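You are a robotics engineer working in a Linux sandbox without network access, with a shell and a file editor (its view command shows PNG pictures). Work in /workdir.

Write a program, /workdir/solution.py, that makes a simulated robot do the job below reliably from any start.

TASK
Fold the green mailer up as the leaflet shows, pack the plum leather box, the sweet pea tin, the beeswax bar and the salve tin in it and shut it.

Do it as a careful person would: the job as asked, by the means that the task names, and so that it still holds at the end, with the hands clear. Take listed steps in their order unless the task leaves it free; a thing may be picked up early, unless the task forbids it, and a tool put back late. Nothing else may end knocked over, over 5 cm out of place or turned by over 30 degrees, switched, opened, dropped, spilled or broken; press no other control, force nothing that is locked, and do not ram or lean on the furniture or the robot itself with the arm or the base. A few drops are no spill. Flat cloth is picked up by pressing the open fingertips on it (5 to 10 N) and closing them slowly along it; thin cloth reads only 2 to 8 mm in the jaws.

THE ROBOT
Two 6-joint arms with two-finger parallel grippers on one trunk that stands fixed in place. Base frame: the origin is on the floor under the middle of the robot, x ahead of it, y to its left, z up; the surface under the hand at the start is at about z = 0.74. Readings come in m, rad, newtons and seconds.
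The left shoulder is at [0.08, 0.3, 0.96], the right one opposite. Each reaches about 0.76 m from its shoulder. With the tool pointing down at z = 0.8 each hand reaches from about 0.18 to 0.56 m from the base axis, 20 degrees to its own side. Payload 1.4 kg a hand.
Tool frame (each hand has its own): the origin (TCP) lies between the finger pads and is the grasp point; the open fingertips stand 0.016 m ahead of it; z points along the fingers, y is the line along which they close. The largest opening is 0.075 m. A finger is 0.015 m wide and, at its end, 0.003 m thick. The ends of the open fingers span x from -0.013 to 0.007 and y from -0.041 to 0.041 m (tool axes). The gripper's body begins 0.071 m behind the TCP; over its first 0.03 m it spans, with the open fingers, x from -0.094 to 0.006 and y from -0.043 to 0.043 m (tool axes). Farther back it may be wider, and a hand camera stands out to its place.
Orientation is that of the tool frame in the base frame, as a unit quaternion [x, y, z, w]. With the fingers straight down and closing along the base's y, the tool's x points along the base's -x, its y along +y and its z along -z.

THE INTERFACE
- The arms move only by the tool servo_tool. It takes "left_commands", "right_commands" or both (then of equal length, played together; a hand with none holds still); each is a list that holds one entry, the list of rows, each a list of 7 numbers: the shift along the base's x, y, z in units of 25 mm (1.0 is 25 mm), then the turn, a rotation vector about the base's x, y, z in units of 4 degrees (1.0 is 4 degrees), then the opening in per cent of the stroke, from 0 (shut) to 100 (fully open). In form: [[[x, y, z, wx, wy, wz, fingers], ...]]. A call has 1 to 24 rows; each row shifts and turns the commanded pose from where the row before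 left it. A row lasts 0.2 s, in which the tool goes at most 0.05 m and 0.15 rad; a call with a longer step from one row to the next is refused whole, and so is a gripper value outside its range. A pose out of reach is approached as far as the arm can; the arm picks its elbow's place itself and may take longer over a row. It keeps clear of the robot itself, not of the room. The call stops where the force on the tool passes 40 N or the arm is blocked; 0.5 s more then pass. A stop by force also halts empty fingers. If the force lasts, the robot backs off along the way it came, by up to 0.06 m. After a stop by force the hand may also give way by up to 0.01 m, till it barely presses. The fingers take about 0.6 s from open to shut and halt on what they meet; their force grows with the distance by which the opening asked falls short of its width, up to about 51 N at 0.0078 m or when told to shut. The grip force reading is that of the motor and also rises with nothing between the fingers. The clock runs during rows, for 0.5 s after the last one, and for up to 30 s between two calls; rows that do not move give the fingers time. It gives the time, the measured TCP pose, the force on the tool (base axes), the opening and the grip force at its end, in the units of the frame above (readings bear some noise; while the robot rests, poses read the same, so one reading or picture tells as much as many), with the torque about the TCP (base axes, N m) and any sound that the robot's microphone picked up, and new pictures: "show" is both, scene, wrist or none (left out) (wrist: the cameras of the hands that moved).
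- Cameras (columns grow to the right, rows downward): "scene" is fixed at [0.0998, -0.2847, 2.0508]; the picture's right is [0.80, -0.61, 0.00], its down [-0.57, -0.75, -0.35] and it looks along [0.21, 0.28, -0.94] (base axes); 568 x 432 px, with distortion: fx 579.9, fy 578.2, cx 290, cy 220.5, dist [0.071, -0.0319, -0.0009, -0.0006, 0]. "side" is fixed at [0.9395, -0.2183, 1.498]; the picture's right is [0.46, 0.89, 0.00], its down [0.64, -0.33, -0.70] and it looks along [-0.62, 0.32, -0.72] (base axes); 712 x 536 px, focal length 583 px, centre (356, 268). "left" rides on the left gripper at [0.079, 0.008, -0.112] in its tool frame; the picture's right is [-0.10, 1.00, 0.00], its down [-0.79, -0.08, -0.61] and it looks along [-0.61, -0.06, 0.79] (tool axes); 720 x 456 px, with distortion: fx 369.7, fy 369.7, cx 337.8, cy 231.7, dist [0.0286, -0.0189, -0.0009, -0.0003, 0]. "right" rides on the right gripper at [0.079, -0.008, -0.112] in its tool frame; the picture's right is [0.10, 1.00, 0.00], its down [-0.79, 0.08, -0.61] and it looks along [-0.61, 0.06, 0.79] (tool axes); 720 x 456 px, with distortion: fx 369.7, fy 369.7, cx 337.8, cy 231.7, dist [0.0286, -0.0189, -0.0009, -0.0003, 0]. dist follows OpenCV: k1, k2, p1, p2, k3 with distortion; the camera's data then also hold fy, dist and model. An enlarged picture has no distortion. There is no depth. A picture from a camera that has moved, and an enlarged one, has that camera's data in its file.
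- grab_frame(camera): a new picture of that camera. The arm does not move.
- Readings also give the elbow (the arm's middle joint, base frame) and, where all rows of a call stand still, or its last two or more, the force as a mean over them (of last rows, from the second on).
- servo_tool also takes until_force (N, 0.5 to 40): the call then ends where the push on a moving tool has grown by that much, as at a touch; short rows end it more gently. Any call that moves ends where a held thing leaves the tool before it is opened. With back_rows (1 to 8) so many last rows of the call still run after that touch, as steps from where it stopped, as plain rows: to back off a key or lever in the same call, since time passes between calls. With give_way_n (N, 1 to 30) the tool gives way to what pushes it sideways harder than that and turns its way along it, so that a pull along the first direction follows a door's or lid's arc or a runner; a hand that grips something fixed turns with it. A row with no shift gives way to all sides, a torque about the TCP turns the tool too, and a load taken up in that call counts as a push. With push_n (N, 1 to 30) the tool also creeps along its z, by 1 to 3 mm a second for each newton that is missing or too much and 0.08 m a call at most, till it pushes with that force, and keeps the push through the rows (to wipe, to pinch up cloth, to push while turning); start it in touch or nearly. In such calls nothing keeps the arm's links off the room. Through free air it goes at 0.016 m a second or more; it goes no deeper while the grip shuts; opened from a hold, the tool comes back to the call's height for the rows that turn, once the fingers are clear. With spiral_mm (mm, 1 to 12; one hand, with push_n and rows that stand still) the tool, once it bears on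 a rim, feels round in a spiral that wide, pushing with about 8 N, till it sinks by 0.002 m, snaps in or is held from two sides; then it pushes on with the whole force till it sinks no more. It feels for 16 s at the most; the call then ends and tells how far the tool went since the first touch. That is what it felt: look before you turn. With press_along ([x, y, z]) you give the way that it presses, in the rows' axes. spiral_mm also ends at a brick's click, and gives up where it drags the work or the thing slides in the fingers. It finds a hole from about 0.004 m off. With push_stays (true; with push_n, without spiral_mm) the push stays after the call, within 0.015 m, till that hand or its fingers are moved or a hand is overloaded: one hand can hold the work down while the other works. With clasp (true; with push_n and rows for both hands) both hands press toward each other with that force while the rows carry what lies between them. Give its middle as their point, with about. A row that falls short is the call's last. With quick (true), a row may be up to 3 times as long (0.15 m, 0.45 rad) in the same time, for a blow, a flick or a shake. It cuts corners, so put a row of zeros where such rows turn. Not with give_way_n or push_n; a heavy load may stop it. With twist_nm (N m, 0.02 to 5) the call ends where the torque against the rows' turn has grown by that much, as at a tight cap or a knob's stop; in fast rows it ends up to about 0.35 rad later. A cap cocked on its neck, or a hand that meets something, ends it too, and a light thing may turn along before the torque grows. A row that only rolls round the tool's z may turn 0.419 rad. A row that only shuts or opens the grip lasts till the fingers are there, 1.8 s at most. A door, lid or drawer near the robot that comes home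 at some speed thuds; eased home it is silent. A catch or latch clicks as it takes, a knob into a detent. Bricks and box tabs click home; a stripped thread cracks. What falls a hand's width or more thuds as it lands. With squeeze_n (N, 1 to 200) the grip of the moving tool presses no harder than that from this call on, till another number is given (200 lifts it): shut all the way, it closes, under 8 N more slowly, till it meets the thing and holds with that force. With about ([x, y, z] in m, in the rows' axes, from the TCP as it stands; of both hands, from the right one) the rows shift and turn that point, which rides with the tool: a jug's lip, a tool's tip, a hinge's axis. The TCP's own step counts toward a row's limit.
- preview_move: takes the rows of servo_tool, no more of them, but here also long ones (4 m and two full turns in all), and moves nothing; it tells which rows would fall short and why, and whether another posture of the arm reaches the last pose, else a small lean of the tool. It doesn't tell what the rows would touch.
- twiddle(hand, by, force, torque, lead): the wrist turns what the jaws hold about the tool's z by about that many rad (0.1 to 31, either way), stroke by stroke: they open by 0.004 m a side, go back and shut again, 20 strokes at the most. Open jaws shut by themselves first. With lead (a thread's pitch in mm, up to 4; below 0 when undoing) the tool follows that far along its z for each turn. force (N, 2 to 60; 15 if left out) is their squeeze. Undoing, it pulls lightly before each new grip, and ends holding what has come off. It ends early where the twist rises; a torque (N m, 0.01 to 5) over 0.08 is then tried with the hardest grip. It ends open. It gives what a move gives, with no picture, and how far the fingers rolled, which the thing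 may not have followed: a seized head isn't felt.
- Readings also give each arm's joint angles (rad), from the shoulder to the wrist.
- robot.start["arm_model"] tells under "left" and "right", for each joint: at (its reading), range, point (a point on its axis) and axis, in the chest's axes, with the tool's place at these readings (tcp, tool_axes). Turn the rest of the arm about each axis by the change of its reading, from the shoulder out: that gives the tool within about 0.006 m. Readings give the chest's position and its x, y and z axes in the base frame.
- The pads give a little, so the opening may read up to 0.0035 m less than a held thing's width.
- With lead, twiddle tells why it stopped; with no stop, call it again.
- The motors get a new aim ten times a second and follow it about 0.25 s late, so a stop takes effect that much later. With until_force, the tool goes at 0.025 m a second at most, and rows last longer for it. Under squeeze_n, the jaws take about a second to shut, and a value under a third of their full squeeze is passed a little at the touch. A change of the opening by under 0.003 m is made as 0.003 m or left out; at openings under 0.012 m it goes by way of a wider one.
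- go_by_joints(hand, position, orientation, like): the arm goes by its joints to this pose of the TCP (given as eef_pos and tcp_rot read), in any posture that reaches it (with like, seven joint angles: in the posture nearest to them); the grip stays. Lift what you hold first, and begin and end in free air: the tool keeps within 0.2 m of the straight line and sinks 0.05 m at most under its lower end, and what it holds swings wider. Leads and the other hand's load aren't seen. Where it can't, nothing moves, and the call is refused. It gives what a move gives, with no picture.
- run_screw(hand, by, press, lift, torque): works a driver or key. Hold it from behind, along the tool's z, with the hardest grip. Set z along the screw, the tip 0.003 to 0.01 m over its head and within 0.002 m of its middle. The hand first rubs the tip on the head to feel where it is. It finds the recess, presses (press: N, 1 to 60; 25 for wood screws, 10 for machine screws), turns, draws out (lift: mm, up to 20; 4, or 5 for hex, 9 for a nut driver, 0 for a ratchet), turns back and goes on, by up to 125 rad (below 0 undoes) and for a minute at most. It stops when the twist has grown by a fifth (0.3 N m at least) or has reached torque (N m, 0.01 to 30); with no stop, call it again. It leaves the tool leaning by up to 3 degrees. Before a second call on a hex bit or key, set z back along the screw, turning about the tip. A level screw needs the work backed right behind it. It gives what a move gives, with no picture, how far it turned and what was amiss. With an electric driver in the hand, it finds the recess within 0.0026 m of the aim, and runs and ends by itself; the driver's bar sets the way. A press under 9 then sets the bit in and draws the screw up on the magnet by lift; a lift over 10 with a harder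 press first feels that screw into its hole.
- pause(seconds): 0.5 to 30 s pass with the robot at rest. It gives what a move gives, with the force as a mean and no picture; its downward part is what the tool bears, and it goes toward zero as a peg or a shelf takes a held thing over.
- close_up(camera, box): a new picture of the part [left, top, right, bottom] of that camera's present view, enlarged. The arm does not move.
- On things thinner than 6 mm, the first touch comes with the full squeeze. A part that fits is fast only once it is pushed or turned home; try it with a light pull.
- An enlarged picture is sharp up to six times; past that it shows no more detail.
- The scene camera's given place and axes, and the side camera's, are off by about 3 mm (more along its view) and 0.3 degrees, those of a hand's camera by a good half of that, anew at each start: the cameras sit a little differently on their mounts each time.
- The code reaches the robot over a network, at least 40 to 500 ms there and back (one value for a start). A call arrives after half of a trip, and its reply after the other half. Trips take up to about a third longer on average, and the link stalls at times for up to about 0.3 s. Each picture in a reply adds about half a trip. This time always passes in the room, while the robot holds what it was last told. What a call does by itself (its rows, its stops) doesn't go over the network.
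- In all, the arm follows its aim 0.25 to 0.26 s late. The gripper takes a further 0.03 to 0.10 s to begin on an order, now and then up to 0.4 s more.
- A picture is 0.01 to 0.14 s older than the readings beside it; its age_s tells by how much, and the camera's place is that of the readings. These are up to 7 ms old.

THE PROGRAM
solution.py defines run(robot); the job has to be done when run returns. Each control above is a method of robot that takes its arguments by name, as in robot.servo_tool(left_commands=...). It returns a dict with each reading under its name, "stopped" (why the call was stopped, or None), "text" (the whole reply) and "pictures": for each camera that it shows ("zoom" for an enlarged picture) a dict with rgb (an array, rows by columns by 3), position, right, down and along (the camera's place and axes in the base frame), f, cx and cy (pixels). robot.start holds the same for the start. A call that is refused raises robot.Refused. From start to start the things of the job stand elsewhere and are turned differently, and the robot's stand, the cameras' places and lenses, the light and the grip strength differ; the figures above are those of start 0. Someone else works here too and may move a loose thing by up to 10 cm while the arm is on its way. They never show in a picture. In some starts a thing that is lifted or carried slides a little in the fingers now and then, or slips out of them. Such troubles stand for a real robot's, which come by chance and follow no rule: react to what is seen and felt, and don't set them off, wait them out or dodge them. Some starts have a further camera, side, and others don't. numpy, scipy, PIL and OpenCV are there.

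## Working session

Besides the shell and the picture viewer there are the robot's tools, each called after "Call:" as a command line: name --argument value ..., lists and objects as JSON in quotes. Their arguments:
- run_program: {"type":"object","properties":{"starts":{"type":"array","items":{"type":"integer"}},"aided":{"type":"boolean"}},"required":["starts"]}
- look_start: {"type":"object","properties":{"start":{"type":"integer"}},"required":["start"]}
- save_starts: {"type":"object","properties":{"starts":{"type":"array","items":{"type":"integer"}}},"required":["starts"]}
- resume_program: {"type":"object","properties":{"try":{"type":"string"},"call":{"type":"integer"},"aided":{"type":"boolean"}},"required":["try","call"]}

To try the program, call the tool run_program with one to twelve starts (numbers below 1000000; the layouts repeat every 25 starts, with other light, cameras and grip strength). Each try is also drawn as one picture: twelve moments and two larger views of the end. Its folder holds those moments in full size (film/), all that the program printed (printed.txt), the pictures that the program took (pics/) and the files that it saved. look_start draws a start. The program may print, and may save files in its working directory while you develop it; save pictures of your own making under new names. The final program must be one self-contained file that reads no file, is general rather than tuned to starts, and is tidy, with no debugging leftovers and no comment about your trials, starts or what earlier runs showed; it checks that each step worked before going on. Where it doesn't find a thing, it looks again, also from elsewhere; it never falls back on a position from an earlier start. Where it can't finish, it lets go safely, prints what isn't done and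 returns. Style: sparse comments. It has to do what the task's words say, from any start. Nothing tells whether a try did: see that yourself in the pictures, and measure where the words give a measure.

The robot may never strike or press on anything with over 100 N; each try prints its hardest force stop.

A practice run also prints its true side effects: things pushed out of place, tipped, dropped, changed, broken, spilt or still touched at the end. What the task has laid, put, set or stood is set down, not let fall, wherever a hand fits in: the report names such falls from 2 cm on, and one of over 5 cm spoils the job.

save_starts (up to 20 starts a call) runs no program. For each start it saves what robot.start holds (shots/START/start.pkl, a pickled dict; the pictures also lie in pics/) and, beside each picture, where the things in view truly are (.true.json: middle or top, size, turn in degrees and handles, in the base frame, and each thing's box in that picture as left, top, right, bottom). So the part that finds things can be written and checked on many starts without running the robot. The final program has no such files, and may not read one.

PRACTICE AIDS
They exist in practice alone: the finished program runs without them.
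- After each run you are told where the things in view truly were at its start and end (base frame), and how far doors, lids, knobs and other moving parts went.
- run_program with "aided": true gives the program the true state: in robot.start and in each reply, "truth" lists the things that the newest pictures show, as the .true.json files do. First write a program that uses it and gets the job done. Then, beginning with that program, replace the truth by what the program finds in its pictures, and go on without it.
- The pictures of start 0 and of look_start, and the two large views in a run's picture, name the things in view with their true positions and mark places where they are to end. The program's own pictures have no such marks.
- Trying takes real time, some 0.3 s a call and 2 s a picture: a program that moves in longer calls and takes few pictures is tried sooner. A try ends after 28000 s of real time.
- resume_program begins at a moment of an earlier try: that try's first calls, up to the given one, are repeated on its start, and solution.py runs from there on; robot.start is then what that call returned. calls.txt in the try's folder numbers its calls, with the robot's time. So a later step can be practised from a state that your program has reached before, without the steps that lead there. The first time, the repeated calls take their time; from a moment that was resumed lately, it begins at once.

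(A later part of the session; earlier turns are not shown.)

```bash
cd /workdir; cat src/h_lid.py; cat src/i_pack.py
```

```text
# Shutting: angles of the lid and the tuck, the tool's lean toward the robot, the push away from the robot.
LOWER = ((12, 68, -5, 0), (28, 68, -8, 0), (42, 68, -6, 0))
TUCK_IN = ((48, 80, 0, 1.8), (50, 96, 12, 3.1), (51, 108, 19, 3.7), (52, 115, 22, 4), (68, 113, 30, 3.5))
PRESS = ((72, 14), (81, 8), (90, 4))
LID_END, LID_PRESS = 0.2635, 12


class Lid(Work):
    """The strokes that fold the tuck and the wings and shut the lid."""

    def plan_tuck(self, hand, angle, lid):
        s, now = SIDE[hand], self.belief.angles
        states = [{'tuck': a, 'lid': np.interp(a, (max(40, now['tuck']), angle), (now['lid'], lid))} for a in steps(now['tuck'], angle, 13)]
        frames = np.array([self.belief.poses(state)['tuck'] for state in states])
        options, strokes = list(product(range(20, 86, 5), (1, -1), (24, 34), (45, 66))), []
        for slant, sign, along, across in options:
            z = -np.cos(rad(slant)) * EX - s * np.sin(rad(slant)) * EY
            path = frames @ by_tip(facing(z, sign * np.cross(EZ, z)), LID_END * EX + mm(along, s * across, 1.4))
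            strokes.append([shifted(path[0], -0.06 * path[0][:3, 2]), *path[[0, *range(len(path))]]])
        stations = [Station(self.room(hand), 0.044), Station(self.room(hand, None, ['tuck']), 0.044)]
        stations += [Station(self.room(hand, state, ['tuck']), 0.004) for state in states]
        best, worst = choose(hand, np.array(strokes), stations, [((slant - 50) / 20) ** 2 for slant, *_ in options])
        log('   tuck', hand, round(worst), options[best])
        if worst < TIGHT:
            entry, _, *path = strokes[best]
            plan = Plan(worst, hand, Aim(entry, 0.044), [Aim(T, 0) for T in path])
            plan.states = states
            return plan

    def fold_tuck(self, plan):
        """Pinch the tuck and turn it."""
        hand, (grip, *arc) = plan.hand, self.begin(plan)
        self.move({hand: [Aim(shifted(grip.T, -0.045 * grip.T[:3, 2]), rows=2), Aim(grip.T)]}, 0.015)
        self.move({hand: [Aim(grip.T, 0.015), Aim(grip.T, 0, rows=3)]}, rest=1, squeeze_n=40)
        self.move({hand: arc}, 0.012, 0.11, rest=1)
        self.report()
        self.creased('tuck', plan.states[-1]['tuck'] - 5)
        back = [aim for aim, state in zip(arc, plan.states[1:]) if state['tuck'] > self.belief.angles['tuck'] - 7][::-1]
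        T = back[-1].T
        self.move({hand: back + [Aim(T, 0.03, rows=4), Aim(shifted(T, -0.06 * T[:3, 2]))]}, 0.018, 0.13, squeeze_n=200)

    def plan_wing(self, hand):
        """One open finger swings the wing round, while the other passes behind the lid."""
        s, wing, now, gap = SIDE[hand], f'{hand} wing', self.belief.angles, 0.066
        angles = steps(min(now[wing], 90) - 1, 135, 14)
        states = [{wing: a, 'lid': now['lid'] + 8 * np.cos(rad(a)) * min((a - angles[0]) / 20, 1)} for a in angles]
        frames = [self.belief.poses(state)[wing] for state in states]
        points = [apply(frame, mm(192, s * 140, -3 * np.clip(np.cos(rad(a)) * 2, 0, 1))) for a, frame in zip(angles, frames)]
        points.insert(0, points[0] - 0.018 * frames[0][:3, 2])
        lid, options, strokes = self.belief.poses()['lid'][:3, :3], list(product(range(20, 61, 8), (0, -12, 12, 24))), []
        for slant, swing in options:
            R = lid @ rot(EX, s * rad(swing)) @ facing(-np.sin(rad(slant)) * EX - s * np.cos(rad(slant)) * EY, EX)
            strokes.append([by_tip(R, point, TIP + (0.005, np.sign(R[:, 1] @ lid[:, 2]) * gap / 2, 0)) for point in points])
        pushes = [1.15 * crease(wing, a, angles[0]) / 0.044 * frame[:3, 2] for a, frame in zip(angles, frames)]
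        stations = [Station(self.room(hand), gap)] + [Station(self.room(hand, state, [wing]), gap, push) for state, push in zip(states, pushes)]
        best, worst = choose(hand, np.array(strokes), stations, [((slant - 36) / 10) ** 2 + (swing / 8) ** 2 for slant, swing in options])
        log('   wing', hand, round(worst), options[best])
        if worst < TIGHT:
            entry, *path = strokes[best]
            return Plan(worst, hand, Aim(entry, gap), [Aim(T, gap, push) for T, push in zip(path, pushes)])

    def fold_wing(self, plan, gap):
        """Swing a wing round and squeeze it flat against the lid."""
        hand, path = plan.hand, self.begin(plan)
        self.move({hand: path[:1]}, 0.01)
        self.move({hand: path[1:]}, 0.007)
        self.report()
        T = path[-1].T
        self.move({hand: [Aim(T, 0.03, path[-1].push, 3), Aim(T, gap, rows=2)]}, rest=2, squeeze_n=200)
        self.report()
        self.move({hand: [Aim(T, plan.entry.gap, rows=3), Aim(shifted(T, 0.06 * SIDE[hand] * self.belief.M[:3, 1]))]}, 0.018)
        self.creased(f'{hand} wing', 158)

    def plan_backstop(self, hand):
        """The shut fingers set on the table with their straight edge along the back wall."""
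        s, gap, options = SIDE[hand], 0.006, list(product((45, 50, 55, 60), (30, 40, 50, 60), (1, 4)))
        poses = self.belief.M @ np.array([by_tip(rot(EZ, -s * rad(swing)) @ rot(EX, -s * rad(lean)) @ DOWN, mm(74, s * y, 4.7)) for lean, y, swing in options])
        strokes = np.stack([pose(p=self.belief.M[:3, :3] @ mm(22, s * 10, 25)) @ poses, poses], 1)
        stations = [Station(self.room(hand, alone=True), gap), Station(self.space(None, ['back', 'lid', 'floor', f'{hand} back ear', *SIDES[hand]]), gap, -CLAMP * EZ)]
        best, worst = choose(hand, strokes, stations, [((y - 30) / 10) ** 2 + swing / 2 for _, y, swing in options])
        log('   backstop', hand, round(worst), options[best])
        if worst < TIGHT:
            return Plan(worst, hand, Aim(strokes[best, 0], gap), [Aim(poses[best], gap)])

    def backstop(self, plan):
        hand, (aim,) = plan.hand, self.begin(plan)
        out = self.belief.M[:3, 0]
        self.move({hand: [Aim(shifted(aim.T, 0.008 * (out + EZ)))]}, 0.012)
        self.settle([hand], 0.003)
        self.touch({hand: [Aim(shifted(aim.T, 0.003 * EZ)), Aim(aim.T, push=-2 * EZ, rows=2), Aim(aim.T, push=-CLAMP * EZ)]})
        self.hold(hand, 0.025 * (out + EZ), 'back')

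    def shutting(self, slope, tucking):
        """Moments of shutting: fold angles, the point between the fingertips, the jaws' line and opening, the push.

        While the lid is high, the tool leans toward the robot by up to this slope more."""
        now, moments = self.belief.angles, []
        fallen = now['back'] - 90
        keys = [key for key in LOWER if key[0] > now['lid'] + fallen + 5] + [*TUCK_IN] * tucking
        for lid, tuck, lean, force in [(now['lid'] + fallen, now['tuck'], keys[0][2], 0), *keys]:
            state, high = {'lid': lid - fallen, 'tuck': tuck}, np.interp(lid, (0, 44), (1, 0))
            frames, across = panel_poses(np.eye(4), {**now, **state}), rot(EY, -rad(lean + high * slope)) @ EX
            tip, normal = apply(frames['tuck'], (LID_END + 0.037) * EX), frames['lid'][:3, 2]
            gap = min(max((frames['lid'][:3, 3] - tip) @ normal / (across @ normal), 0.03) + 0.04 * high, 0.073)
            moments.append((state, tip + gap / 2 * across, across, gap, (force, 0, -1.6)))
        state, middle, across, gap, _ = moments[0]
        moments.insert(0, (state, middle + mm(-10, 0, 36), across, gap, (0, 0, 0)))
        for lid, lean in PRESS:
            state, across = {'lid': lid - fallen, 'tuck': 166 - 0.85 * lid if tucking else now['tuck']}, rot(EY, -rad(lean)) @ EX
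            tip = apply(panel_poses(np.eye(4), {**now, **state})['lid'], (LID_END - 0.04) * EX)
            moments.append((state, tip - 0.035 * across, across, 0.07, (0, 0, -2.5)))
        state, middle, across, gap, _ = moments[-1]
        return moments + [(state, middle, across, gap, (0, 0, -LID_PRESS)), (state, middle + 0.09 * EZ, across, gap, (0, 0, 0))]

    def plan_shut(self, hand, slope, tucking):
        """One finger leads the lid down while the other bends the tuck in behind the front wall."""
        M, s, moments = self.belief.M, SIDE[hand], self.shutting(slope, tucking)
        options, strokes = list(product((-50, -35, -20, 0), (0, 10, 20, 30), (0, 10, 20), (1, -1))), []
        for y, first, last, sign in options:
            rolls = np.interp([state['lid'] for state, *_ in moments], (0, 50), (first, last))
            strokes.append([M @ by_tip(rot(across, -s * rad(roll)) @ facing(np.cross(EY, across), sign * EY), middle + mm(0, s * y, 0),
                                       TIP + (0.006 * s * sign * min(roll / 8, 1), 0, 0)) for (_, middle, across, _, _), roll in zip(moments, rolls)])
        stations = [Station(self.room(hand, state, alone=True), gap, M[:3, :3] @ push) for state, _, _, gap, push in moments]
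        wish = [((y + 35) / 10) ** 2 + (first / 15) ** 2 + (last / 8) ** 2 + (slope / 15) ** 2 for y, first, last, _ in options]
        best, worst = choose(hand, np.array(strokes), stations, wish)
        log('   shut', hand, slope, round(worst), options[best], [round(1000 * station.gap) for station in stations])
        if worst < TIGHT:
            entry, *path, _, _ = (Aim(T, station.gap, station.push) for T, station in zip(strokes[best], stations))
            return Plan(worst + wish[best], hand, entry, path)

    def shut(self, plan, tucking):
        hand, path = plan.hand, self.begin(plan)
        lower, pressing = path[:-len(PRESS)], path[-len(PRESS):]
        self.move({hand: [Aim(shifted(path[0].T, 0.012 * EZ), path[0].gap)]}, 0.012)
        for fold in ('lid', 'tuck'):
            self.belief.loosen(fold, rad(30))
        if tucking:
            self.move({hand: lower[:-4]}, 0.008, 0.06)
            self.report()
            self.insist(hand, lower[-4:])
        self.move({hand: pressing if tucking else path}, 0.008, 0.06)
        self.report()
        self.press(hand, path[-1].T, LID_PRESS)

    def insist(self, hand, path):
        """Follow a path aim by aim, each time making up for what the hand has been pushed off it."""
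        lead = np.zeros(3)
        for k, aim in enumerate(path + path[-1:] * 2):
            self.move({hand: [Aim(shifted(aim.T, lead), aim.gap, aim.push)]}, 0.006, 0.05)
            miss = (aim.T - self.arms[hand].T)[:3, 3]
            lead = np.clip(lead + 0.8 * miss, -0.02, 0.02)
            log('      lead', (lead @ self.belief.M[:3, :3] * 1000).round(1))
            self.report()
            if k >= len(path) - 1 and miss[2] > -0.005:
                return

    def plan_press(self, hand):
        """The open fingertips on the front of the lid, once the tuck is in."""
        strokes = self.belief.M @ np.array([[by_tip(R, mm(-25, 25 * SIDE[hand], z)) for z in (125, 72)] for R in HOLDING])
        stations = [Station(self.room(hand, alone=True), 0.04), Station(self.room(hand, None, PANELS, True), 0.04, -HOLD * EZ)]
        best, worst = choose(hand, strokes, stations, 50 * (1 + HOLDING[:, 2, 2]))
        if worst < TIGHT:
            return Plan(worst, hand, Aim(strokes[best, 0], 0.04), [Aim(strokes[best, 1], 0.04)])

    def press(self, hand, T, force):
        self.touch({hand: [Aim(T, push=-2.5 * EZ)]})
        self.move({hand: [Aim(T, push=-force * EZ, rows=4)]}, rest=2)
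        self.report()
        self.move({hand: [Aim(T, push=-2 * EZ, rows=2), Aim(shifted(T, 0.02 * EZ), rows=4), Aim(shifted(T, 0.09 * EZ))]}, 0.012)
        self.report()


LATTICE = np.array(list(product(steps(-1, 1, 0.7), (-1, 0, 1), (-1, 1))))
LEANS = np.arange(0, 56, 5)
GRASPS = np.array([by_tip(rot(EY, -a) @ DOWN, mm(0, 0, -5 + 7 * np.cos(a) + 6 * np.sin(a)), mm(0, 0, 9)) for a in rad(LEANS)])
CARRY = 14
SURE, LIKELY = 0.57, 0.47
BOX_PLACE = pose(p=(0.41, 0, TABLE_Z))
BUILT = {'floor': BOX_PLACE, **{name: 90 for name in FOLDS if 'lid' not in PANELS[name].chain}}
# What the blank sweeps when it is dragged, and where the fingers pry at it: middle x, half length, half width.
SWEPT, PRYING = ((0, 68, 250), (-100, 34, 167), (85, 18, 167)), ((0, 40, 270), (-96, 22, 195))


class Packer(Lid):
    """Finding the items, picking them up and setting them down."""

    def tiles(self):
        parts = [((x, y, TABLE_Z), (0.15, 0.2)) for x, y in product((0.32, 0.58), (0.32, -0.32))] + [((0.43, 0, TABLE_Z), (0.24, 0.13))]
        return [view for part in parts for view in self.zooms(*part)]

    def vantages(self):
        """Sets of views of the table, with the free hands in one place after another."""
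        yield self.tiles()
        for x, y, turn in ((0.31, 0.3, 63), (0.42, 0.2, 0), (0.3, 0.42, 20), (0.4, 0.16, 100)):
            with suppress(Failure):
                self.arrange({hand: Aim(pose(rot(EZ, -s * rad(turn)) @ DOWN, (x, s * y, 0.96)), SPAN) for hand, s in SIDE.items() if not self.grips(hand)})
            yield [self.grab(hand) for hand in HANDS] + self.tiles()

    def seek(self, views=()):
        """Search the table for the items whose places are not known."""
        best = {name: [(0, None)] for name in ITEMS if name not in self.things}
        for views in chain([views], self.vantages()):
            for name in [name for name in best if name not in self.things and views]:
                around = pose(p=(0.45, 0, TABLE_Z + ITEMS[name].half[2]))
                score, T = max((self.sighting(name, view, around, (0.3, 0.53)) for view in views), key=itemgetter(0))
                found = [(score, T)]
                if 0.3 < score < SURE + 0.05:
                    found += [self.sighting(name, view, T, 0.02) for view in self.zooms(T[:3, 3], 0.06)]
                log('   seek', name, [(round(float(score), 2), self.item_error(name, T)) for score, T in found])
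                best[name] = [max(best[name] + found, key=itemgetter(0))]
                if best[name][0][0] > SURE:
                    self.record(name, best[name][0][1])
            if len(self.things) == len(ITEMS):
                return
        for name, ((score, T),) in best.items():
            if score > LIKELY:
                self.record(name, T)

    def crowding(self, points, goal):
        """How far these points lie from the blank's way to the goal, and from where the fingers will pry at it."""
        places = [(between(self.belief.M, goal, share), SWEPT) for share in steps(0, 1, 0.25)] + [(goal, PRYING)]
        return np.min([box_distance(points, M @ pose(p=mm(x, 0, 0)), mm(*half, 200)) for M, zones in places for x, *half in zones], 0)

    def plan_carry(self, hand, name, targets, turns, swings=(0,)):
        """The best grasp with which an item gets to one of the targets: pairs of a pose, y along the jaws, and its drawback."""
        item, space = ITEMS[name], self.room(hand, None, [name], True)
        width = max(map(item.width, turns))

        def costs(gap, *poses):
            return sum(space.cost(hand, T.reshape(-1, 4, 4), min(gap, STROKE)).reshape(T.shape[:2]) for T in poses)

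        options = list(product(turns, swings))
        picks = np.array([self.things[name][0] @ pose(rot(EZ, rad(turn + swing))) @ GRASPS for turn, swing in options])
        taking = costs(width + 0.022, picks, picks @ pose(p=-0.06 * EZ), pose(p=0.05 * EZ) @ picks) + [[(swing / 5) ** 2] for _, swing in options]
        places = np.array([T @ GRASPS for T, _ in targets])
        above = pose(p=0.095 * EZ - 0.03 * places[..., :3, 2] * (1, 1, 0)) @ places
        setting = costs(width + 0.008, places, above) + [[dislike] for _, dislike in targets]
        total = taking[:, None] + setting + (LEANS / 30) ** 2 + np.abs(self.belief.links(hand, picks)[:, None] - self.belief.links(hand, above)).max(-1)
        i, j, lean = np.unravel_index(total.argmin(), total.shape)
        log('   carry', hand, name, round(total.min()), options[i], LEANS[lean], round(taking[i, lean]), round(setting[j, lean]), j)
        if total.min() < TIGHT:
            turn, swing = options[i]
            plan = Plan(total.min(), hand, Aim(picks[i, lean] @ pose(p=-0.06 * EZ), min(item.width(turn) + 0.024, STROKE)), [above[j, lean], places[j, lean]])
            plan.pick, plan.grasp = (pose(rot(EZ, rad(turn + a))) @ GRASPS[lean] for a in (swing, 0))
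            plan.width, plan.boxed = item.width(turn), False
            return plan

    def plan_pack(self, hand, name):
        item, targets = ITEMS[name], []
        half = np.array([item.width(item.turns[0] + 90), item.width(item.turns[0]), 2 * item.half[2]]) / 2
        for swing, pitch, tilt in product((0, -7, 7), (0, -9, 9), (0, 5, 10) if abs(item.place[1]) > 0.03 else (0,)):
            R = rot(EX, np.sign(item.place[1]) * rad(tilt)) @ rot(EY, rad(pitch)) @ rot(EZ, rad(swing))
            targets.append((self.belief.M @ pose(R, item.place + (CARD + np.abs(R[2]) @ half) * EZ), (swing / 3) ** 2 + (pitch / 3) ** 2 + (tilt / 6) ** 2))
        plan = self.plan_carry(hand, name, targets, item.turns, (0,) if item.round else (0, -8, 8))
        if plan:
            plan.boxed = True
        return plan

    def plan_fetch(self, hand, name, goal=None):
        """A way to bring an item to a free spot from which it can be packed: beside the box, or clear of the blank's way to a goal."""
        item, s = ITEMS[name], SIDE[hand]
        spots = np.array([(x, self.home[1] + s * y, TABLE_Z + item.half[2])
                          for x in steps(max(self.edge + 0.05, 0.28), 0.6, 0.02) for y in steps(0.08, 0.33 - 0.02 * s, 0.02)])
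        room = np.min([box_distance(spots, *box) for box in self.space(None, [name]).boxes], 0)
        clear = box_distance(spots, self.belief.M, mm(100, 170, 200)) > 0 if goal is None else self.crowding(spots, goal) > 0.048
        spots = spots[clear & (room > 0.058)]
        if not len(spots):
            return None
        ready = np.concatenate([pose(rot(EZ, rad(turn)), spots) for turn in range(-60, 61, 30)])
        later, gap = self.room(hand, None if goal is None else BUILT, [name], True), min(item.width(item.turns[0]) + 0.022, STROKE)
        tight = sum(later.cost(hand, ready @ GRASPS[5] @ pose(p=-back * EZ), gap, 0.004) for back in (0, 0.06))
        dislikes = np.minimum(tight, 200 if goal is None else 30) + (np.linalg.norm(ready[:, :2, 3] - (0.4, 0.27 * s), axis=1) / 0.05) ** 2
        plans = []
        for offsets in ((0,), (90, -90)):
            turns = [turn + offsets[0] for turn in item.turns]
            if item.width(turns[0]) < 0.065 and not (item.round and plans):
                targets = [(ready[k] @ pose(rot(EZ, rad(offset))), dislikes[k]) for k in np.argsort(dislikes)[:24:2] for offset in offsets]
                plans.append(self.plan_carry(hand, name, targets, turns, (0,) if item.round else (0, -9, 9, -18, 18)))
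        return cheapest(plans, 0)

    def refind(self, name, hand):
        """Look for an item round its last place, from the hand that hovers there."""
        T, view = self.things[name][0], self.grab(hand)
        self.tries['see the ' + name] += 1
        if not (self.spot(name, chain([view], self.zooms(T[:3, 3], 0.15)), T, 0.13, LIKELY)
                or self.spot(name, [view], T, 0.008, 0.52 - 0.12 * self.tries['see the ' + name])):
            del self.things[name]
            raise Failure(f'the {name} is not where it was')
        shift, turn = distance(T, self.things[name][0])
        if shift > 0.014 or turn > rad(12) and not ITEMS[name].round:
            raise Failure(f'the {name} has moved')

    def carry(self, plan, name):
        hand, arm, item = plan.hand, self.arms[plan.hand], ITEMS[name]
        self.alone(hand, plan.entry)
        self.refind(name, hand)
        T = self.things[name][0] @ plan.pick
        self.move({hand: [Aim(T @ pose(p=-0.028 * EZ))]}, 0.012)
        self.settle([hand], 0.003)
        self.move({hand: [Aim(T)]}, 0.008)
        self.move({hand: [Aim(T, 0)]}, rest=1, squeeze_n=CARRY)
        if abs(arm.gap + 0.001 - plan.width) > 0.005:
            self.move({hand: [Aim(T, plan.entry.gap, rows=3), Aim(T @ pose(p=-0.06 * EZ))]}, 0.015, squeeze_n=200)
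            raise Failure(f'the grip missed the {name}')
        del self.things[name]
        self.dropped.add(name)
        before, (above, place) = self.belief.M, plan.path
        self.move({hand: [Aim(shifted(T, 0.01 * EZ), rows=2), Aim(shifted(T, 0.05 * EZ))]}, 0.015, carrying=True)
        self.cargo[hand] = apply(inv(plan.grasp), LATTICE * item.half)
        try:
            self.arrange({hand: Aim(above, 0)})
            if plan.boxed:
                self.glance(hand)
                above, place = (self.belief.M @ inv(before) @ T for T in plan.path)
                if distance(above, plan.path[0])[0] > 0.012:
                    self.arrange({hand: Aim(above, 0)})
        except Failure:
            if arm.gap > plan.width - 0.008:
                self.arrange({hand: Aim(shifted(T, 0.05 * EZ), 0)})
                self.set_down(plan, name, shifted(T, 0.05 * EZ), T)
            raise
        self.set_down(plan, name, above, place)

    def set_down(self, plan, name, above, place):
        hand = plan.hand
        self.cargo.clear()
        self.move({hand: [Aim(between(above, place, 0.1), rows=2), Aim(between(above, place, 0.72))]}, 0.012, carrying=True)
        self.settle([hand], 0.0025)
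        if self.arms[hand].gap < plan.width - 0.008:
            raise Failure(f'the {name} has slipped out')
        self.move({hand: [Aim(shifted(place, 0.004 * EZ)), Aim(place, push=-1.5 * EZ, rows=2)]}, 0.006)
        self.move({hand: [Aim(place, plan.width + 0.008, rows=3), Aim(place, rows=1), Aim(between(above, place, 0.7), rows=3), Aim(above)]}, 0.018, squeeze_n=200)
        T = place @ inv(plan.grasp)
        self.record(name, pose(rot(EZ, heading(T)), T[:3, 3]))
        self.dropped.discard(name)
```

```bash
cd /workdir; cat src/e_motion.py src/f_sight.py src/x_base.py exp.py; cat src/b_model.py
```

```text
FLEX, BACKLASH = mm(1.3, 1.3, 1.3, 9, 14, 10), mm(2.7, 0.7, 0, 2.2, 1.8, 1.8)
FRICTION, FRICTION_RISE = mm(6.3, 9.5, 1, 9, 9, 9), mm(1.5, 1.6, 3.5, 6, 9, 6)
WRIST_LAG = np.array([0, 0, 0, 0.8, 0.8, 0.8])


def loads(hand, q, push, contact=TIP):
    """Torque on each joint from the arm's weight and from the fingertips' push."""
    T, points, axes = joint_frames(hand, q)
    masses = ((1.4, points[1:3].mean(0), 2), (1.0, points[2:4].mean(0), 3), (0.45, points[4], 4), (0.9, apply(T, (-0.03, 0, -0.09)), 6))
    weight = sum(9.81 * mass * np.cross(centre - points, axes)[:, 2] * (np.arange(6) < joints) for mass, centre, joints in masses)
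    return weight - give(hand, q, push, contact) * STIFFNESS


def slack(load, way):
    """How far each link stands from where its motor reads."""
    return FLEX * load + BACKLASH * np.clip(4 * load - way * np.maximum(1 - np.abs(4 * load), 0), -1, 1)


class Aim:
    """A wanted true tool pose, with the jaws' opening and the force that the fingertips are to exert."""

    def __init__(self, T, gap=None, push=(0, 0, 0), rows=0.01):
        self.T, self.gap, self.push, self.rows = T, gap, np.array(push, float), rows


class Arm:
    """Turns wanted poses into commands that allow for the joints' offsets, friction and softness."""

    contact = TIP

    def __init__(self, hand, reading, belief):
        self.hand, self.belief = hand, belief
        self.read(reading)
        self.restart(STROKE)

    def read(self, reading):
        self.q = np.delete(reading[self.hand + '_joint angles'], 2)
        self.gap = reading[self.hand + '_finger_gap']
        self.force = np.array(reading[self.hand + '_ft_force'])

    def restart(self, gap):
        self.way, self.trim, self.push = np.zeros(6), np.zeros(6), np.zeros(3)
        self.wanted, self.path = self.q, self.links
        self.sent, self.aim = joint_frames(self.hand, self.q)[0], Aim(self.T, gap)

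    @property
    def links(self):
        return self.q + slack(loads(self.hand, self.q, self.push, self.contact), self.way)

    @property
    def T(self):
        return self.belief.tool(self.hand, self.links)

    def command(self, aim):
        """The joint angles that are wanted, and those to be asked for."""
        free = self.belief.joints(self.hand, aim.T)
        q = np.clip(free, Q_MIN + 0.02, Q_MAX - 0.02)
        if np.any(q != free):
            aim = Aim(self.belief.tool(self.hand, q), aim.gap, aim.push)
        moved, load = q - self.path, loads(self.hand, q, aim.push, self.contact)
        self.way = np.clip(self.way + moved / 0.002, -1, 1)
        self.trim = self.trim * np.exp(-np.abs(moved) / 0.03)
        self.path, self.wanted, self.aim, self.push = q, q - slack(load, self.way), aim, aim.push
        return q, self.wanted + self.way * (FRICTION + FRICTION_RISE * np.abs(load)) + self.trim + give(self.hand, q, aim.push, self.contact)

    def correct(self):
        """Lean on each joint that has stuck short of its place."""
        miss = self.wanted - self.q
        off = np.abs(miss) > np.array([1.5, 1.5, 1.5, 3, 3, 8]) / 1000
        turned = off & (np.sign(miss) != self.way)
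        self.trim = np.where(turned, 0, self.trim + off * np.clip(miss, -0.012, 0.012))
        self.way = np.where(off, np.sign(miss), self.way)

    def follow(self, aims):
        """The poses to ask for, with a lead for the wrist, which lags behind the other joints."""
        first = self.path
        path, asked = (np.array(part) for part in zip(*map(self.command, aims)))
        path = np.vstack([first, path, path[-1]])
        asked += WRIST_LAG * (path[2:] - path[:-2]) / 2
        return joint_frames(self.hand, np.clip(asked, Q_MIN + 0.01, Q_MAX - 0.01))[0]

    def rows_to(self, T, gap, n):
        rows, self.sent = [row(self.sent, T, gap, n)] * n, T
        return rows


def row(A, B, gap, parts=1):
    shift, turn = (B[:3, 3] - A[:3, 3]) / 0.025, deg(rotvec(B[:3, :3] @ A[:3, :3].T)) / 4
    return [float(v) for v in (*shift / parts, *turn / parts, np.clip(100 * gap / STROKE, 0, 100))]


def spread(last, path, step, turn):
    """One aim a row along a list of aims, at an even pace."""
    aims = [last]
    for aim in path:
        aims.append(Aim(aim.T, aims[-1].gap if aim.gap is None else aim.gap, aim.push, aim.rows))
    lengths = [max(d / step, a / turn, np.linalg.norm(A.push - B.push) / 8, B.rows)
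               for A, B in zip(aims, aims[1:]) for d, a in [distance(A.T, B.T)]]
    marks = np.r_[0, np.cumsum(lengths)]

    def at(share):
        k = min(np.searchsorted(marks, share * marks[-1] - 1e-9), len(lengths))
        A, B, t = aims[k - 1], aims[k], (share * marks[-1] - marks[k - 1]) / lengths[k - 1]
        return Aim(between(A.T, B.T, t), A.gap + t * (B.gap - A.gap), A.push + t * (B.push - A.push))

    return marks[-1], at


class Rig:
    def __init__(self, robot):
        self.robot, self.belief, self.clicks = robot, Belief(), 0
        self.arms = {hand: Arm(hand, robot.start, self.belief) for hand in HANDS}

    def call(self, control, **arguments):
        reply = getattr(self.robot, control)(**arguments)
        self.clicks += ''.join(re.findall('heard:.*', reply['text'])).count('click')
        if 'left_joint angles' in reply:
            for arm in self.arms.values():
                arm.read(reply)
        return reply

    def move(self, paths, step=0.025, turn=0.11, rest=0, carrying=False, **options):
        """Take the hands together along their lists of aims."""
        saved = {hand: dict(vars(arm)) for hand, arm in self.arms.items()}
        paths = {hand: spread(self.arms[hand].aim, path, step, turn) for hand, path in paths.items()}
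        count = int(np.ceil(max(length for length, _ in paths.values())))
        aims = {hand: [at(min(k / count, 1)) for k in range(1, count + rest + 2)] for hand, (_, at) in paths.items()}
        asked = {hand: self.arms[hand].follow(aims[hand]) for hand in paths}
        rows, sent, gaps = self.cut_up(asked, {hand: [aim.gap for aim in aims[hand]] for hand in paths})
        if not self.allowed(sent, saved):
            for hand, arm in self.arms.items():
                vars(arm).update(saved[hand])
            raise TooNear('the arms would come too near each other')
        done = 0
        while done < len(sent['left']):
            reply = self.call('servo_tool', **{hand + '_commands': [r[done:done + 24]] for hand, r in rows.items()}, **options)
            if not carrying and 'left the tool' in (reply['stopped'] or ''):
                done = min(done + int(re.search(r'\d+', reply['stopped'])[0]), len(sent['left']) - 1)
                self.resume(paths)
                for hand in paths:
                    self.arms[hand].sent = joint_frames(hand, self.arms[hand].q)[0]
                rows, sent, gaps = self.cut_up({hand: sent[hand][done:] for hand in paths}, {hand: gaps[hand][done:] for hand in paths})
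                done = 0
            elif reply['stopped'] or 'out of reach' in reply['text']:
                for hand in paths:
                    self.realign(hand)
                if reply['stopped']:
                    self.resume(paths)
                raise Stopped(f"a hand was held up ({reply['stopped'] or 'out of reach'})")
            else:
                done += 24

    def cut_up(self, asked, gaps):
        """Rows that are short enough, with the poses and openings that they lead to."""
        rows, sent, openings = {hand: [] for hand in asked}, {hand: [] for hand in HANDS}, {hand: [] for hand in asked}
        for k in range(max(map(len, asked.values()))):
            n = int(np.ceil(max(max(d / 0.049, a / 0.148, 1) for hand in asked for d, a in [distance(self.arms[hand].sent, asked[hand][k])])))
            for hand in asked:
                rows[hand] += self.arms[hand].rows_to(asked[hand][k], gaps[hand][k], n)
                openings[hand] += [gaps[hand][k]] * n
            for hand, arm in self.arms.items():
                sent[hand] += [arm.sent] * n
        return rows, {hand: np.array(poses) for hand, poses in sent.items()}, openings

    def allowed(self, sent, saved):
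        """Where the way is tight, ask the robot whether it would follow it."""
        balls = {hand: body(hand, solve_joints(hand, poses), self.arms[hand].aim.gap, COARSE) for hand, poses in sent.items()}
        room = apart(*balls.values())
        for X, radii in balls.values():
            room = np.minimum(room, stand_room(X, radii))
        tight = [k for k in np.argsort(room)[:8] if room[k] < 0.022]
        if not tight:
            return True
        rows = {}
        for hand, poses in sent.items():
            picked = [saved[hand]['sent'], *poses[sorted({*tight, *range(0, max(tight), len(poses) // 15 + 1)})]]
            rows[hand + '_commands'] = [[row(A, B, self.arms[hand].aim.gap) for A, B in zip(picked, picked[1:])]]
        return 'fall short' not in self.call('preview_move', **rows)['text']

    def realign(self, hand):
        """Make the place where a hand has stopped its commanded one."""
        arm = self.arms[hand]
        T = joint_frames(hand, arm.q)[0]
        with suppress(self.robot.Refused):
            self.call('go_by_joints', hand=hand, position=T[:3, 3].tolist(), orientation=Rot.from_matrix(T[:3, :3]).as_quat().tolist())
        arm.restart(arm.aim.gap)
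        arm.sent = T

    def resume(self, moved):
        """A stop also ends the press of the hand that stood still; let it press again."""
        for hand in set(HANDS) - set(moved):
            aim = self.arms[hand].aim
            self.realign(hand)
            if aim.push.any():
                self.move({hand: [Aim(aim.T, aim.gap, aim.push, 3)]})

    def settle(self, hands, within=0.002, tries=2):
        for _ in range(tries):
            late = [hand for hand in hands if distance(self.arms[hand].T, self.arms[hand].aim.T)[0] > within]
            if not late:
                return
            for hand in late:
                self.arms[hand].correct()
            self.move({hand: [self.arms[hand].aim] for hand in late})


class Sight(Rig):
    """Keeps the belief up to date from pictures."""

    def __init__(self, robot):
        super().__init__(robot)
        self.things, self.packed, self.cargo, self.fixed, self.tables, self.dropped = {}, {}, {}, {}, {}, set()
        self.home, self.edge, self.bounds, self.tries = None, None, mm(245, 275, 440, 355), Counter()

    def view(self, camera, picture):
        view = View(camera, picture, self.arms.get(camera))
        self.belief.aim(view)
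        balls = [body(hand, arm.links + self.belief[hand + ' joints'], arm.gap, FINE) for hand, arm in self.arms.items()]
        view.hide([(apply(self.belief.trunk, X[0]), radii) for X, radii in balls], list(self.things.values()))
        view.balance(self.tables.get(camera, TABLE_COLOUR))
        self.tables[camera] = view.table
        return view

    def grab(self, camera):
        return self.view(camera, self.call('grab_frame', camera=camera)['pictures'][camera])

    def zoom(self, camera, points):
        """An enlarged view of these points by a fixed camera."""
        whole = self.fixed[camera]
        uv, size = whole.project(points), np.array(whole.shape[::-1])
        half = np.clip((np.ptp(uv, axis=0) / size).max() + 0.06, 0.17, 1) * size / 2
        middle = np.clip((uv.min(0) + uv.max(0)) / 2, half, size - half)
        box = [int(v) for v in (*(middle - half), *(middle + half))]
        return self.view(camera, self.call('close_up', camera=camera, box=box)['pictures']['zoom'])

    def outline(self):
        return np.concatenate([apply(T, PANELS[name].spots[::6]) for name, T in self.belief.poses().items()])

    def look(self, cameras=None, folds=()):
        """Refit the mailer to new pictures, after a search over the angles of the folds named; returns the pictures and how many edges fit."""
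        views = [self.grab(camera) if camera in HANDS else self.zoom(camera, self.outline())
                 for camera in cameras or (*self.fixed, *HANDS)]
        tally = self.belief.refit(views, folds)
        for name, T in self.packed.items():
            self.things[name] = self.belief.M @ T, ITEMS[name].half
        return views, sum(tally.values())

    def glance(self, hand):
        """Look from one hand, or with all cameras if that doesn't show the mailer as expected."""
        saved = self.belief.x.copy(), self.belief.P.copy()
        if poor(self.look([hand])[1]):
            self.belief.x, self.belief.P = saved
            self.look()

    def review(self, fold=None, *loose):
        """Look at what a stroke has done to this fold and may have done to others."""
        self.belief.loosen('place', (0.002, 0.002, 0.015))
        for name in loose:
            self.belief.loosen(name, rad(4))
        self.look(folds=[fold] if fold else [])

    def zooms(self, middle, span):
        return (self.zoom(camera, middle + CORNERS * (*np.broadcast_to(span, 2), 0.01)) for camera in self.fixed)

    def sighting(self, name, view, around, span):
        """The likeness and the pose of what looks most like an item, away from the others."""
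        taken = [box for other, box in self.things.items() if other != name]
        return max((ITEMS[name].locate(view, around, span, flipped, taken) for flipped in {False, name in self.dropped}), key=lambda found: found[0])

    def record(self, name, T):
        """Note where an item is; it counts as packed if it lies in the box and leaves room for the wings and the tuck."""
        self.things[name] = T, ITEMS[name].half
        self.packed.pop(name, None)
        x, y, _ = apply(inv(self.belief.M) @ T, ITEMS[name].rim).T
        if self.belief.locked and x.min() > -0.062 and x.max() < 0.07 and np.abs(y).max() < 0.097:
            self.packed[name] = inv(self.belief.M) @ T

    def spot(self, name, views, around, span, least):
        """Note an item's place from the first of these views that shows it."""
        for view in views:
            score, T = self.sighting(name, view, around, span)
            log('   spot', name, view.camera, round(float(score), 2), self.item_error(name, T))
            if score > least:
                self.record(name, T)
                return True
        return False


import pickle, os, time, traceback
np.set_printoptions(suppress=True, precision=3, linewidth=200)
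LOG = open('log.txt', 'w')
def log(*a):
    print(*a, file=LOG, flush=True)
SHORT = lambda k: k.replace('left ', 'L').replace('right ', 'R').replace(' wall', '').replace('wall ', '').replace('lid wing', 'wing').replace('front ear', 'fe').replace('back ear', 'be').replace('lid tuck', 'tuck').replace(' flap', '')
LONG = {SHORT(n): n for n in FOLDS}
ITEM_NAMES = ('plum leather box', 'sweet pea tin', 'beeswax bar', 'salve tin')
def tool(down, across):
    z = unit(down); x = unit(np.asarray(across, float) - z * (z @ across))
    return np.c_[x, np.cross(z, x), z]
class _P(pickle.Pickler):
    def persistent_id(s, o):
        if isinstance(o, type) and globals().get(o.__name__) is o: return o.__name__
class _U(pickle.Unpickler):
    def persistent_load(s, n): return globals()[n]
class X(Job):
    cheat = False; fresh = (); limit = 1200
    def __init__(s, robot):
        s.n = 0; s.fing = {}; s.ang = {}; s.data = []; s.t = 0; s.trueM = None; s.true = {}; s.seen = set()
        super().__init__(robot)
        s.note(robot.start); log('wall clock', time.strftime('%X'))
    def note(s, r):
        for t in r.get('truth') or []:
            s.true[t['name']] = t
            if 'now' in t and t['name'].startswith('green'): s.ang[SHORT(t['name'][13:])] = t['now']; s.seen.add(SHORT(t['name'][13:]))
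            if t['name'] == 'green mailer': s.trueM = pose(rot(EZ, rad(t['yaw'] + 90)), t['centre'][:2] + [.74]); s.tilt = t['tilt']; s.truez = t['centre'][2]
    def true_things(s):
        for n in ITEM_NAMES:
            if n in s.true: t = s.true[n]; s.things[n] = pose(rot(EZ, rad(t['yaw'])), t['centre']), np.array(t['size']) / 2
    def show_truth(s, tag, belief=True):
        if s.trueM is None:
            log('  ', tag, s.n, f'{s.t:.0f}s', s.belief['place'], ' '.join(f'{SHORT(k)}:{v:.0f}' for k, v in s.belief.angles.items() if abs(v) > .6)); return
        b = s.belief.angles
        log('  ', tag, s.n, f'{s.t:.0f}s', 'dM', (apply(inv(s.M), s.trueM[:3, 3])[:2] * 1000).round(1).tolist(), round(deg(rotvec(s.trueM[:3, :3] @ s.M[:3, :3].T))[2], 1), f'tilt{s.tilt}' if s.tilt else '',
            ' '.join(f"{k}:{v:.0f}{'' if k in s.seen else '?'}" + (f'({b[LONG[k]]:.0f})' if k in LONG and abs(b[LONG[k]] - v) > 1.5 else '') for k, v in sorted(s.ang.items()) if abs(v) > .6 or k in LONG and abs(b[LONG[k]]) > 1.5))
        s.fresh, s.seen = s.seen, set()
    def adopt(s):
        s.belief.set('place', (*s.trueM[:2, 3], heading(s.trueM)), [1e-3, 1e-3, .01])
        for k, v in s.ang.items():
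            if k in LONG and (k in s.fresh or not s.cheat): s.belief.set(LONG[k], rad(v), .01)
    def look(s, cameras=None, folds=()):
        views, count = super().look(cameras, folds)
        s.show_truth('LOOK ' + str(count.astype(int).tolist()))
        return views, count
    def item_error(s, name, T):
        t = s.true.get(name)
        if not t: return (T[:2, 3] * 1000).round().tolist()
        return ((T[:3, 3] - t['centre']) * 1000).round().astype(int).tolist() + [round((deg(heading(T)) - t['yaw'] + 90) % 180 - 90)]
    def announce(s, what):
        s.k = getattr(s, 'k', 0) + 1
        log('STEP', s.k, what, s.tries[what], 'place', s.belief['place'] * (1, 1, 57.3), s.holding, s.grip)
        s.tries[what] -= 1; s.checkpoint(f'{s.k:02d}'); s.tries[what] += 1
        if s.t > s.limit: raise SystemExit
    def trouble(s, failure):
        log('TROUBLE', repr(failure), traceback.format_exc()[-500:] if not isinstance(failure, Failure) else '')
    def recover(s, failure):
        try: super().recover(failure)
        except Exception as e: log('TROUBLE in recover', traceback.format_exc()[-500:]); raise
    def report(s):
        if s.trueM is None: return
        s.zoom('side' if 'side' in s.fixed else 'scene', s.outline()); s.show_truth('MID')
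        for h, a in s.arms.items():
            if np.abs(a.aim.push).max() > .5 and a.aim.push[2] > -10:
                d = solve_joints(h, a.sent) - a.q
                fr = FRICTION + FRICTION_RISE * np.abs(loads(h, a.q, a.push)); tau = STIFFNESS * (d - a.way * fr); J = np.array([give(h, a.q, e) * STIFFNESS for e in np.eye(3)]); w = 1 / (STIFFNESS * fr)
                F = np.linalg.lstsq(J.T * w[:, None], tau * w, rcond=None)[0]
                log('      force', h, (F @ s.M[:3, :3]).round(1), 'ff', (a.aim.push @ s.M[:3, :3]).round(1))
    M = property(lambda s: s.belief.M)
    def checkpoint(s, name):
        d = dict(s.__dict__); d.pop('robot'); d['data'] = []
        _P(open(f'ck_{name}.pkl', 'wb')).dump(d); log('CHECKPOINT', name, s.n, f't={s.t}', time.strftime('%X'), f'cpu {time.process_time():.0f}')
    @classmethod
    def restore(c, robot, f):
        s = c.__new__(c); s.__dict__.update(_U(open('/workdir/runs/' + f, 'rb')).load()); s.robot = robot; s.n0 = s.n
        for k, v in dict(cargo={}, clicks=0, home=s.M, bounds=mm(280, 280, 440)).items(): s.__dict__.setdefault(k, v)
        s.belief.__dict__.setdefault('locked', set())
        return s
    def rewind(s, run, n):
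        s.n = n; s.note(s.robot.start)
        for h, a in s.arms.items():
            a.read(s.robot.start)
            D = [d for d in pickle.load(open(f'/workdir/runs/{run}/data.pkl', 'rb')) if d['h'] == h and d['n'] <= n]
            if D:
                d = D[-1]; a.restart(d['rows'][-1][6] * STROKE / 100); a.way, a.push = d['way'], d['push']; a.path = a.links
                a.aim = Aim(a.T, a.aim.gap, a.push); a.sent = joint_frames(h, d['cmd'])[0]
    def call(s, control, **k):
        before = {h: a.q.copy() for h, a in s.arms.items()}
        s.n += 1
        r = super().call(control, **k); s.t = r.get('time', s.t); s.note(r)
        if control == 'servo_tool':
            extra = [l[:150] for l in r['text'].split('\n') if not l.startswith(('time', 'left_', 'right_', 'chest', 'left joints', 'right joints', 'truth', 'stopped')) and l]
            log(s.n, f'{s.t:.0f}s', *[f"{h[0]} {s.tip(h).round().astype(int).tolist()} e{((a.T[:3,3]-a.aim.T[:3,3])@s.M[:3,:3]*1000).round(0).astype(int).tolist()} F{a.force.round().astype(int).tolist()} g{a.gap*1000:.0f}" for h, a in s.arms.items() if h + '_commands' in k], (r['stopped'] or '')[:90], extra or '')
            for h, a in s.arms.items():
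                if h + '_commands' in k:
                    s.data.append(dict(n=s.n, h=h, q=a.q, before=before[h], cmd=solve_joints(h, a.sent), wanted=a.wanted, way=a.way, push=a.aim.push, rows=k[h + '_commands'][0], F=a.force))
            pickle.dump(s.data, open('data.pkl', 'wb'))
        return r
    def tip(s, h):
        return (apply(inv(s.M) @ s.arms[h].T, (0, s.fing.get(h, 0) * s.arms[h].gap / 2, .016)) * 1000).round(1)
    def at(s, p, R, f=0, gap=.075, push=(0, 0, 0)):
        a = Aim(s.M @ pose(R, np.array(p) / 1000 - R @ np.array([0, f * gap / 2, .016])), gap, s.M[:3, :3] @ push); a.f = f
        return a
    def go(s, left=None, right=None, settle=False, **k):
        P = {h: v if isinstance(v, list) else [v] for h, v in (('left', left), ('right', right)) if v is not None}
        for h, v in P.items():
            for a in v:
                s.fing[h] = getattr(a, 'f', 0)
                if joint_room(solve_joints(h, a.T)) < .02: log('   TIGHT', h, solve_joints(h, a.T))
        r = s.move(P, **k)
        if settle: s.settle(P)
        return r
def guard(f):
    def run(robot):
        try: f(robot)
        except (Exception, SystemExit):
            log(traceback.format_exc()[-900:])
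        log('END', time.strftime('%X'), f'cpu {time.process_time():.0f}')
    return run
@guard
def run(robot):
    x=X(robot); log('RESULT', x.work()); x.checkpoint('end'); x.report()


# The blank, in its own frame: origin under the middle of the floor, x toward the lid, y to the left.
CARD = 0.0028


class Panel:
    def __init__(self, parent, point, axis, outline, holes=()):
        self.parent, self.axis, self.point = parent, np.array(axis, float), mm(*point, 500 * CARD)
        self.rings = [np.array(ring, float) / 1000 for ring in (outline, *holes)]
        self.length = np.ptp(self.rings[0] @ self.axis[:2])
        hull = cv2.convexHull(np.array(outline, np.float32))[:, 0] / 1000
        sides = np.roll(hull, -1, 0) - hull
        self.walls = np.c_[sides[:, 1], -sides[:, 0]] / np.linalg.norm(sides, axis=1)[:, None]
        self.limits = (self.walls * hull).sum(1)
        spots, normals = [], []
        for k, ring in enumerate(self.rings):
            ahead = np.roll(ring, -1, 0)
            sense = np.sign((ring[:, 0] * ahead[:, 1] - ring[:, 1] * ahead[:, 0]).sum()) * (-1 if k else 1)
            for a, b in zip(ring, ahead):
                n = int(round(np.linalg.norm(b - a) / 0.005))
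                for t in (np.arange(n) + 0.5) / max(n, 1):
                    spots.append([*(a + t * (b - a)), 0])
                    normals.append(sense * unit([b[1] - a[1], a[0] - b[0], 0]))
        self.spots, self.normals = np.array(spots), np.array(normals)
        self.corners = np.r_[np.c_[hull, 0 * hull[:, 0]], self.spots[::5]] + CARD / 2 * EZ

    def beyond(self, flat):
        return (self.walls @ flat.T - self.limits[:, None]).max(0)


def make_panels():
    def both(half):
        return half + [(x, -y) for x, y in half[::-1]]

    def wide(half):
        return half + [(-x, y) for x, y in half[::-1]]

    slots = [[(a * 21.5, b * 98.8), (a * 49, b * 98.8), (a * 49, b * 104), (a * 21.5, b * 104)]
             for a in (1, -1) for b in (1, -1)]
    panels = {
        'floor': Panel(None, (0, 0), EZ, both([(-66.5, 108.2), (66.5, 108.2)]), slots),
        'front': Panel('floor', (-66.5, 0), EY, both(
            [(-123.3, 2), (-124.8, 5.6), (-128.4, 9.5), (-134, 11.3), (-134, 105), (-66.5, 105)])),
        'back': Panel('floor', (66.5, 0), -EY, both([(66.5, 105), (134.2, 105)])),
        'lid': Panel('back', (134.2, 0), -EY, both([(134.2, 97.5), (263.5, 97.5)])),
        'tuck': Panel('lid', (263.5, 0), -EY, both(
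            [(263.5, 91.8), (302, 91.8), (311, 90.3), (317.7, 86.5), (323.3, 78.8), (325, 70)]))}
    ear = [(70, 104.8), (70, 162.5), (73.5, 166.6), (116, 166.6), (129, 142.5), (131.3, 104.8)]
    for hand, s in SIDE.items():
        for name, parent, at, outline in (
                ('front ear', 'front', 104.8, [(-x, y) for x, y in ear]),
                ('back ear', 'back', 104.8, ear),
                ('outer', 'floor', 108.2, wide([(68, 108.2), (68, 176.3)])),
                ('top', hand + ' outer', 176.3, wide([(64, 176.3), (64, 183.1)])),
                ('inner', hand + ' top', 183.1, wide([(62.8, 183.1), (60.5, 248.3)])),
                ('wing', 'lid', 96, [(137, 96), (139, 106.5), (143, 115), (151, 126), (162.3, 136.3),
                                     (191.8, 155.2), (235.8, 155.2), (257.6, 96)])):
            panels[f'{hand} {name}'] = Panel(parent, (0, s * at), s * EX, [(x, s * y) for x, y in outline])
    for name, panel in panels.items():
        outside = (panel.spots + 0.0007 * panel.normals)[:, :2]
        panel.cut = np.all([other.beyond(outside) > 0 for other in panels.values() if other is not panel], 0)
        panel.chain = [] if panel.parent is None else panels[panel.parent].chain + [name]
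    return panels


PANELS = make_panels()
FOLDS = [name for name in PANELS if name != 'floor']


def panel_poses(M, angles):
    """Pose of each panel, from the floor's pose and the fold angles in degrees."""
    poses = {'floor': M}
    for name in FOLDS:
        panel = PANELS[name]
        poses[name] = poses[panel.parent] @ hinge(panel.point, panel.axis, rad(angles.get(name, 0)))
    return poses


def first_hit(eye, targets, poses, skip=None):
    """How far along each ray (1 at its target) the first panel lies."""
    nearest = np.full(len(targets), np.inf)
    for name, T in poses.items():
        if name != skip:
            start = (eye - T[:3, 3]) @ T[:3, :3]
            rays = (targets - eye) @ T[:3, :3]
            t = (np.clip(start[2], 0, CARD) - start[2]) / (rays[:, 2] + 1e-12)
            hit = (t > 0) & (PANELS[name].beyond(start[:2] + t[:, None] * rays[:, :2]) < 0)
            nearest[hit] = np.minimum(nearest[hit], t[hit])
    return nearest
```

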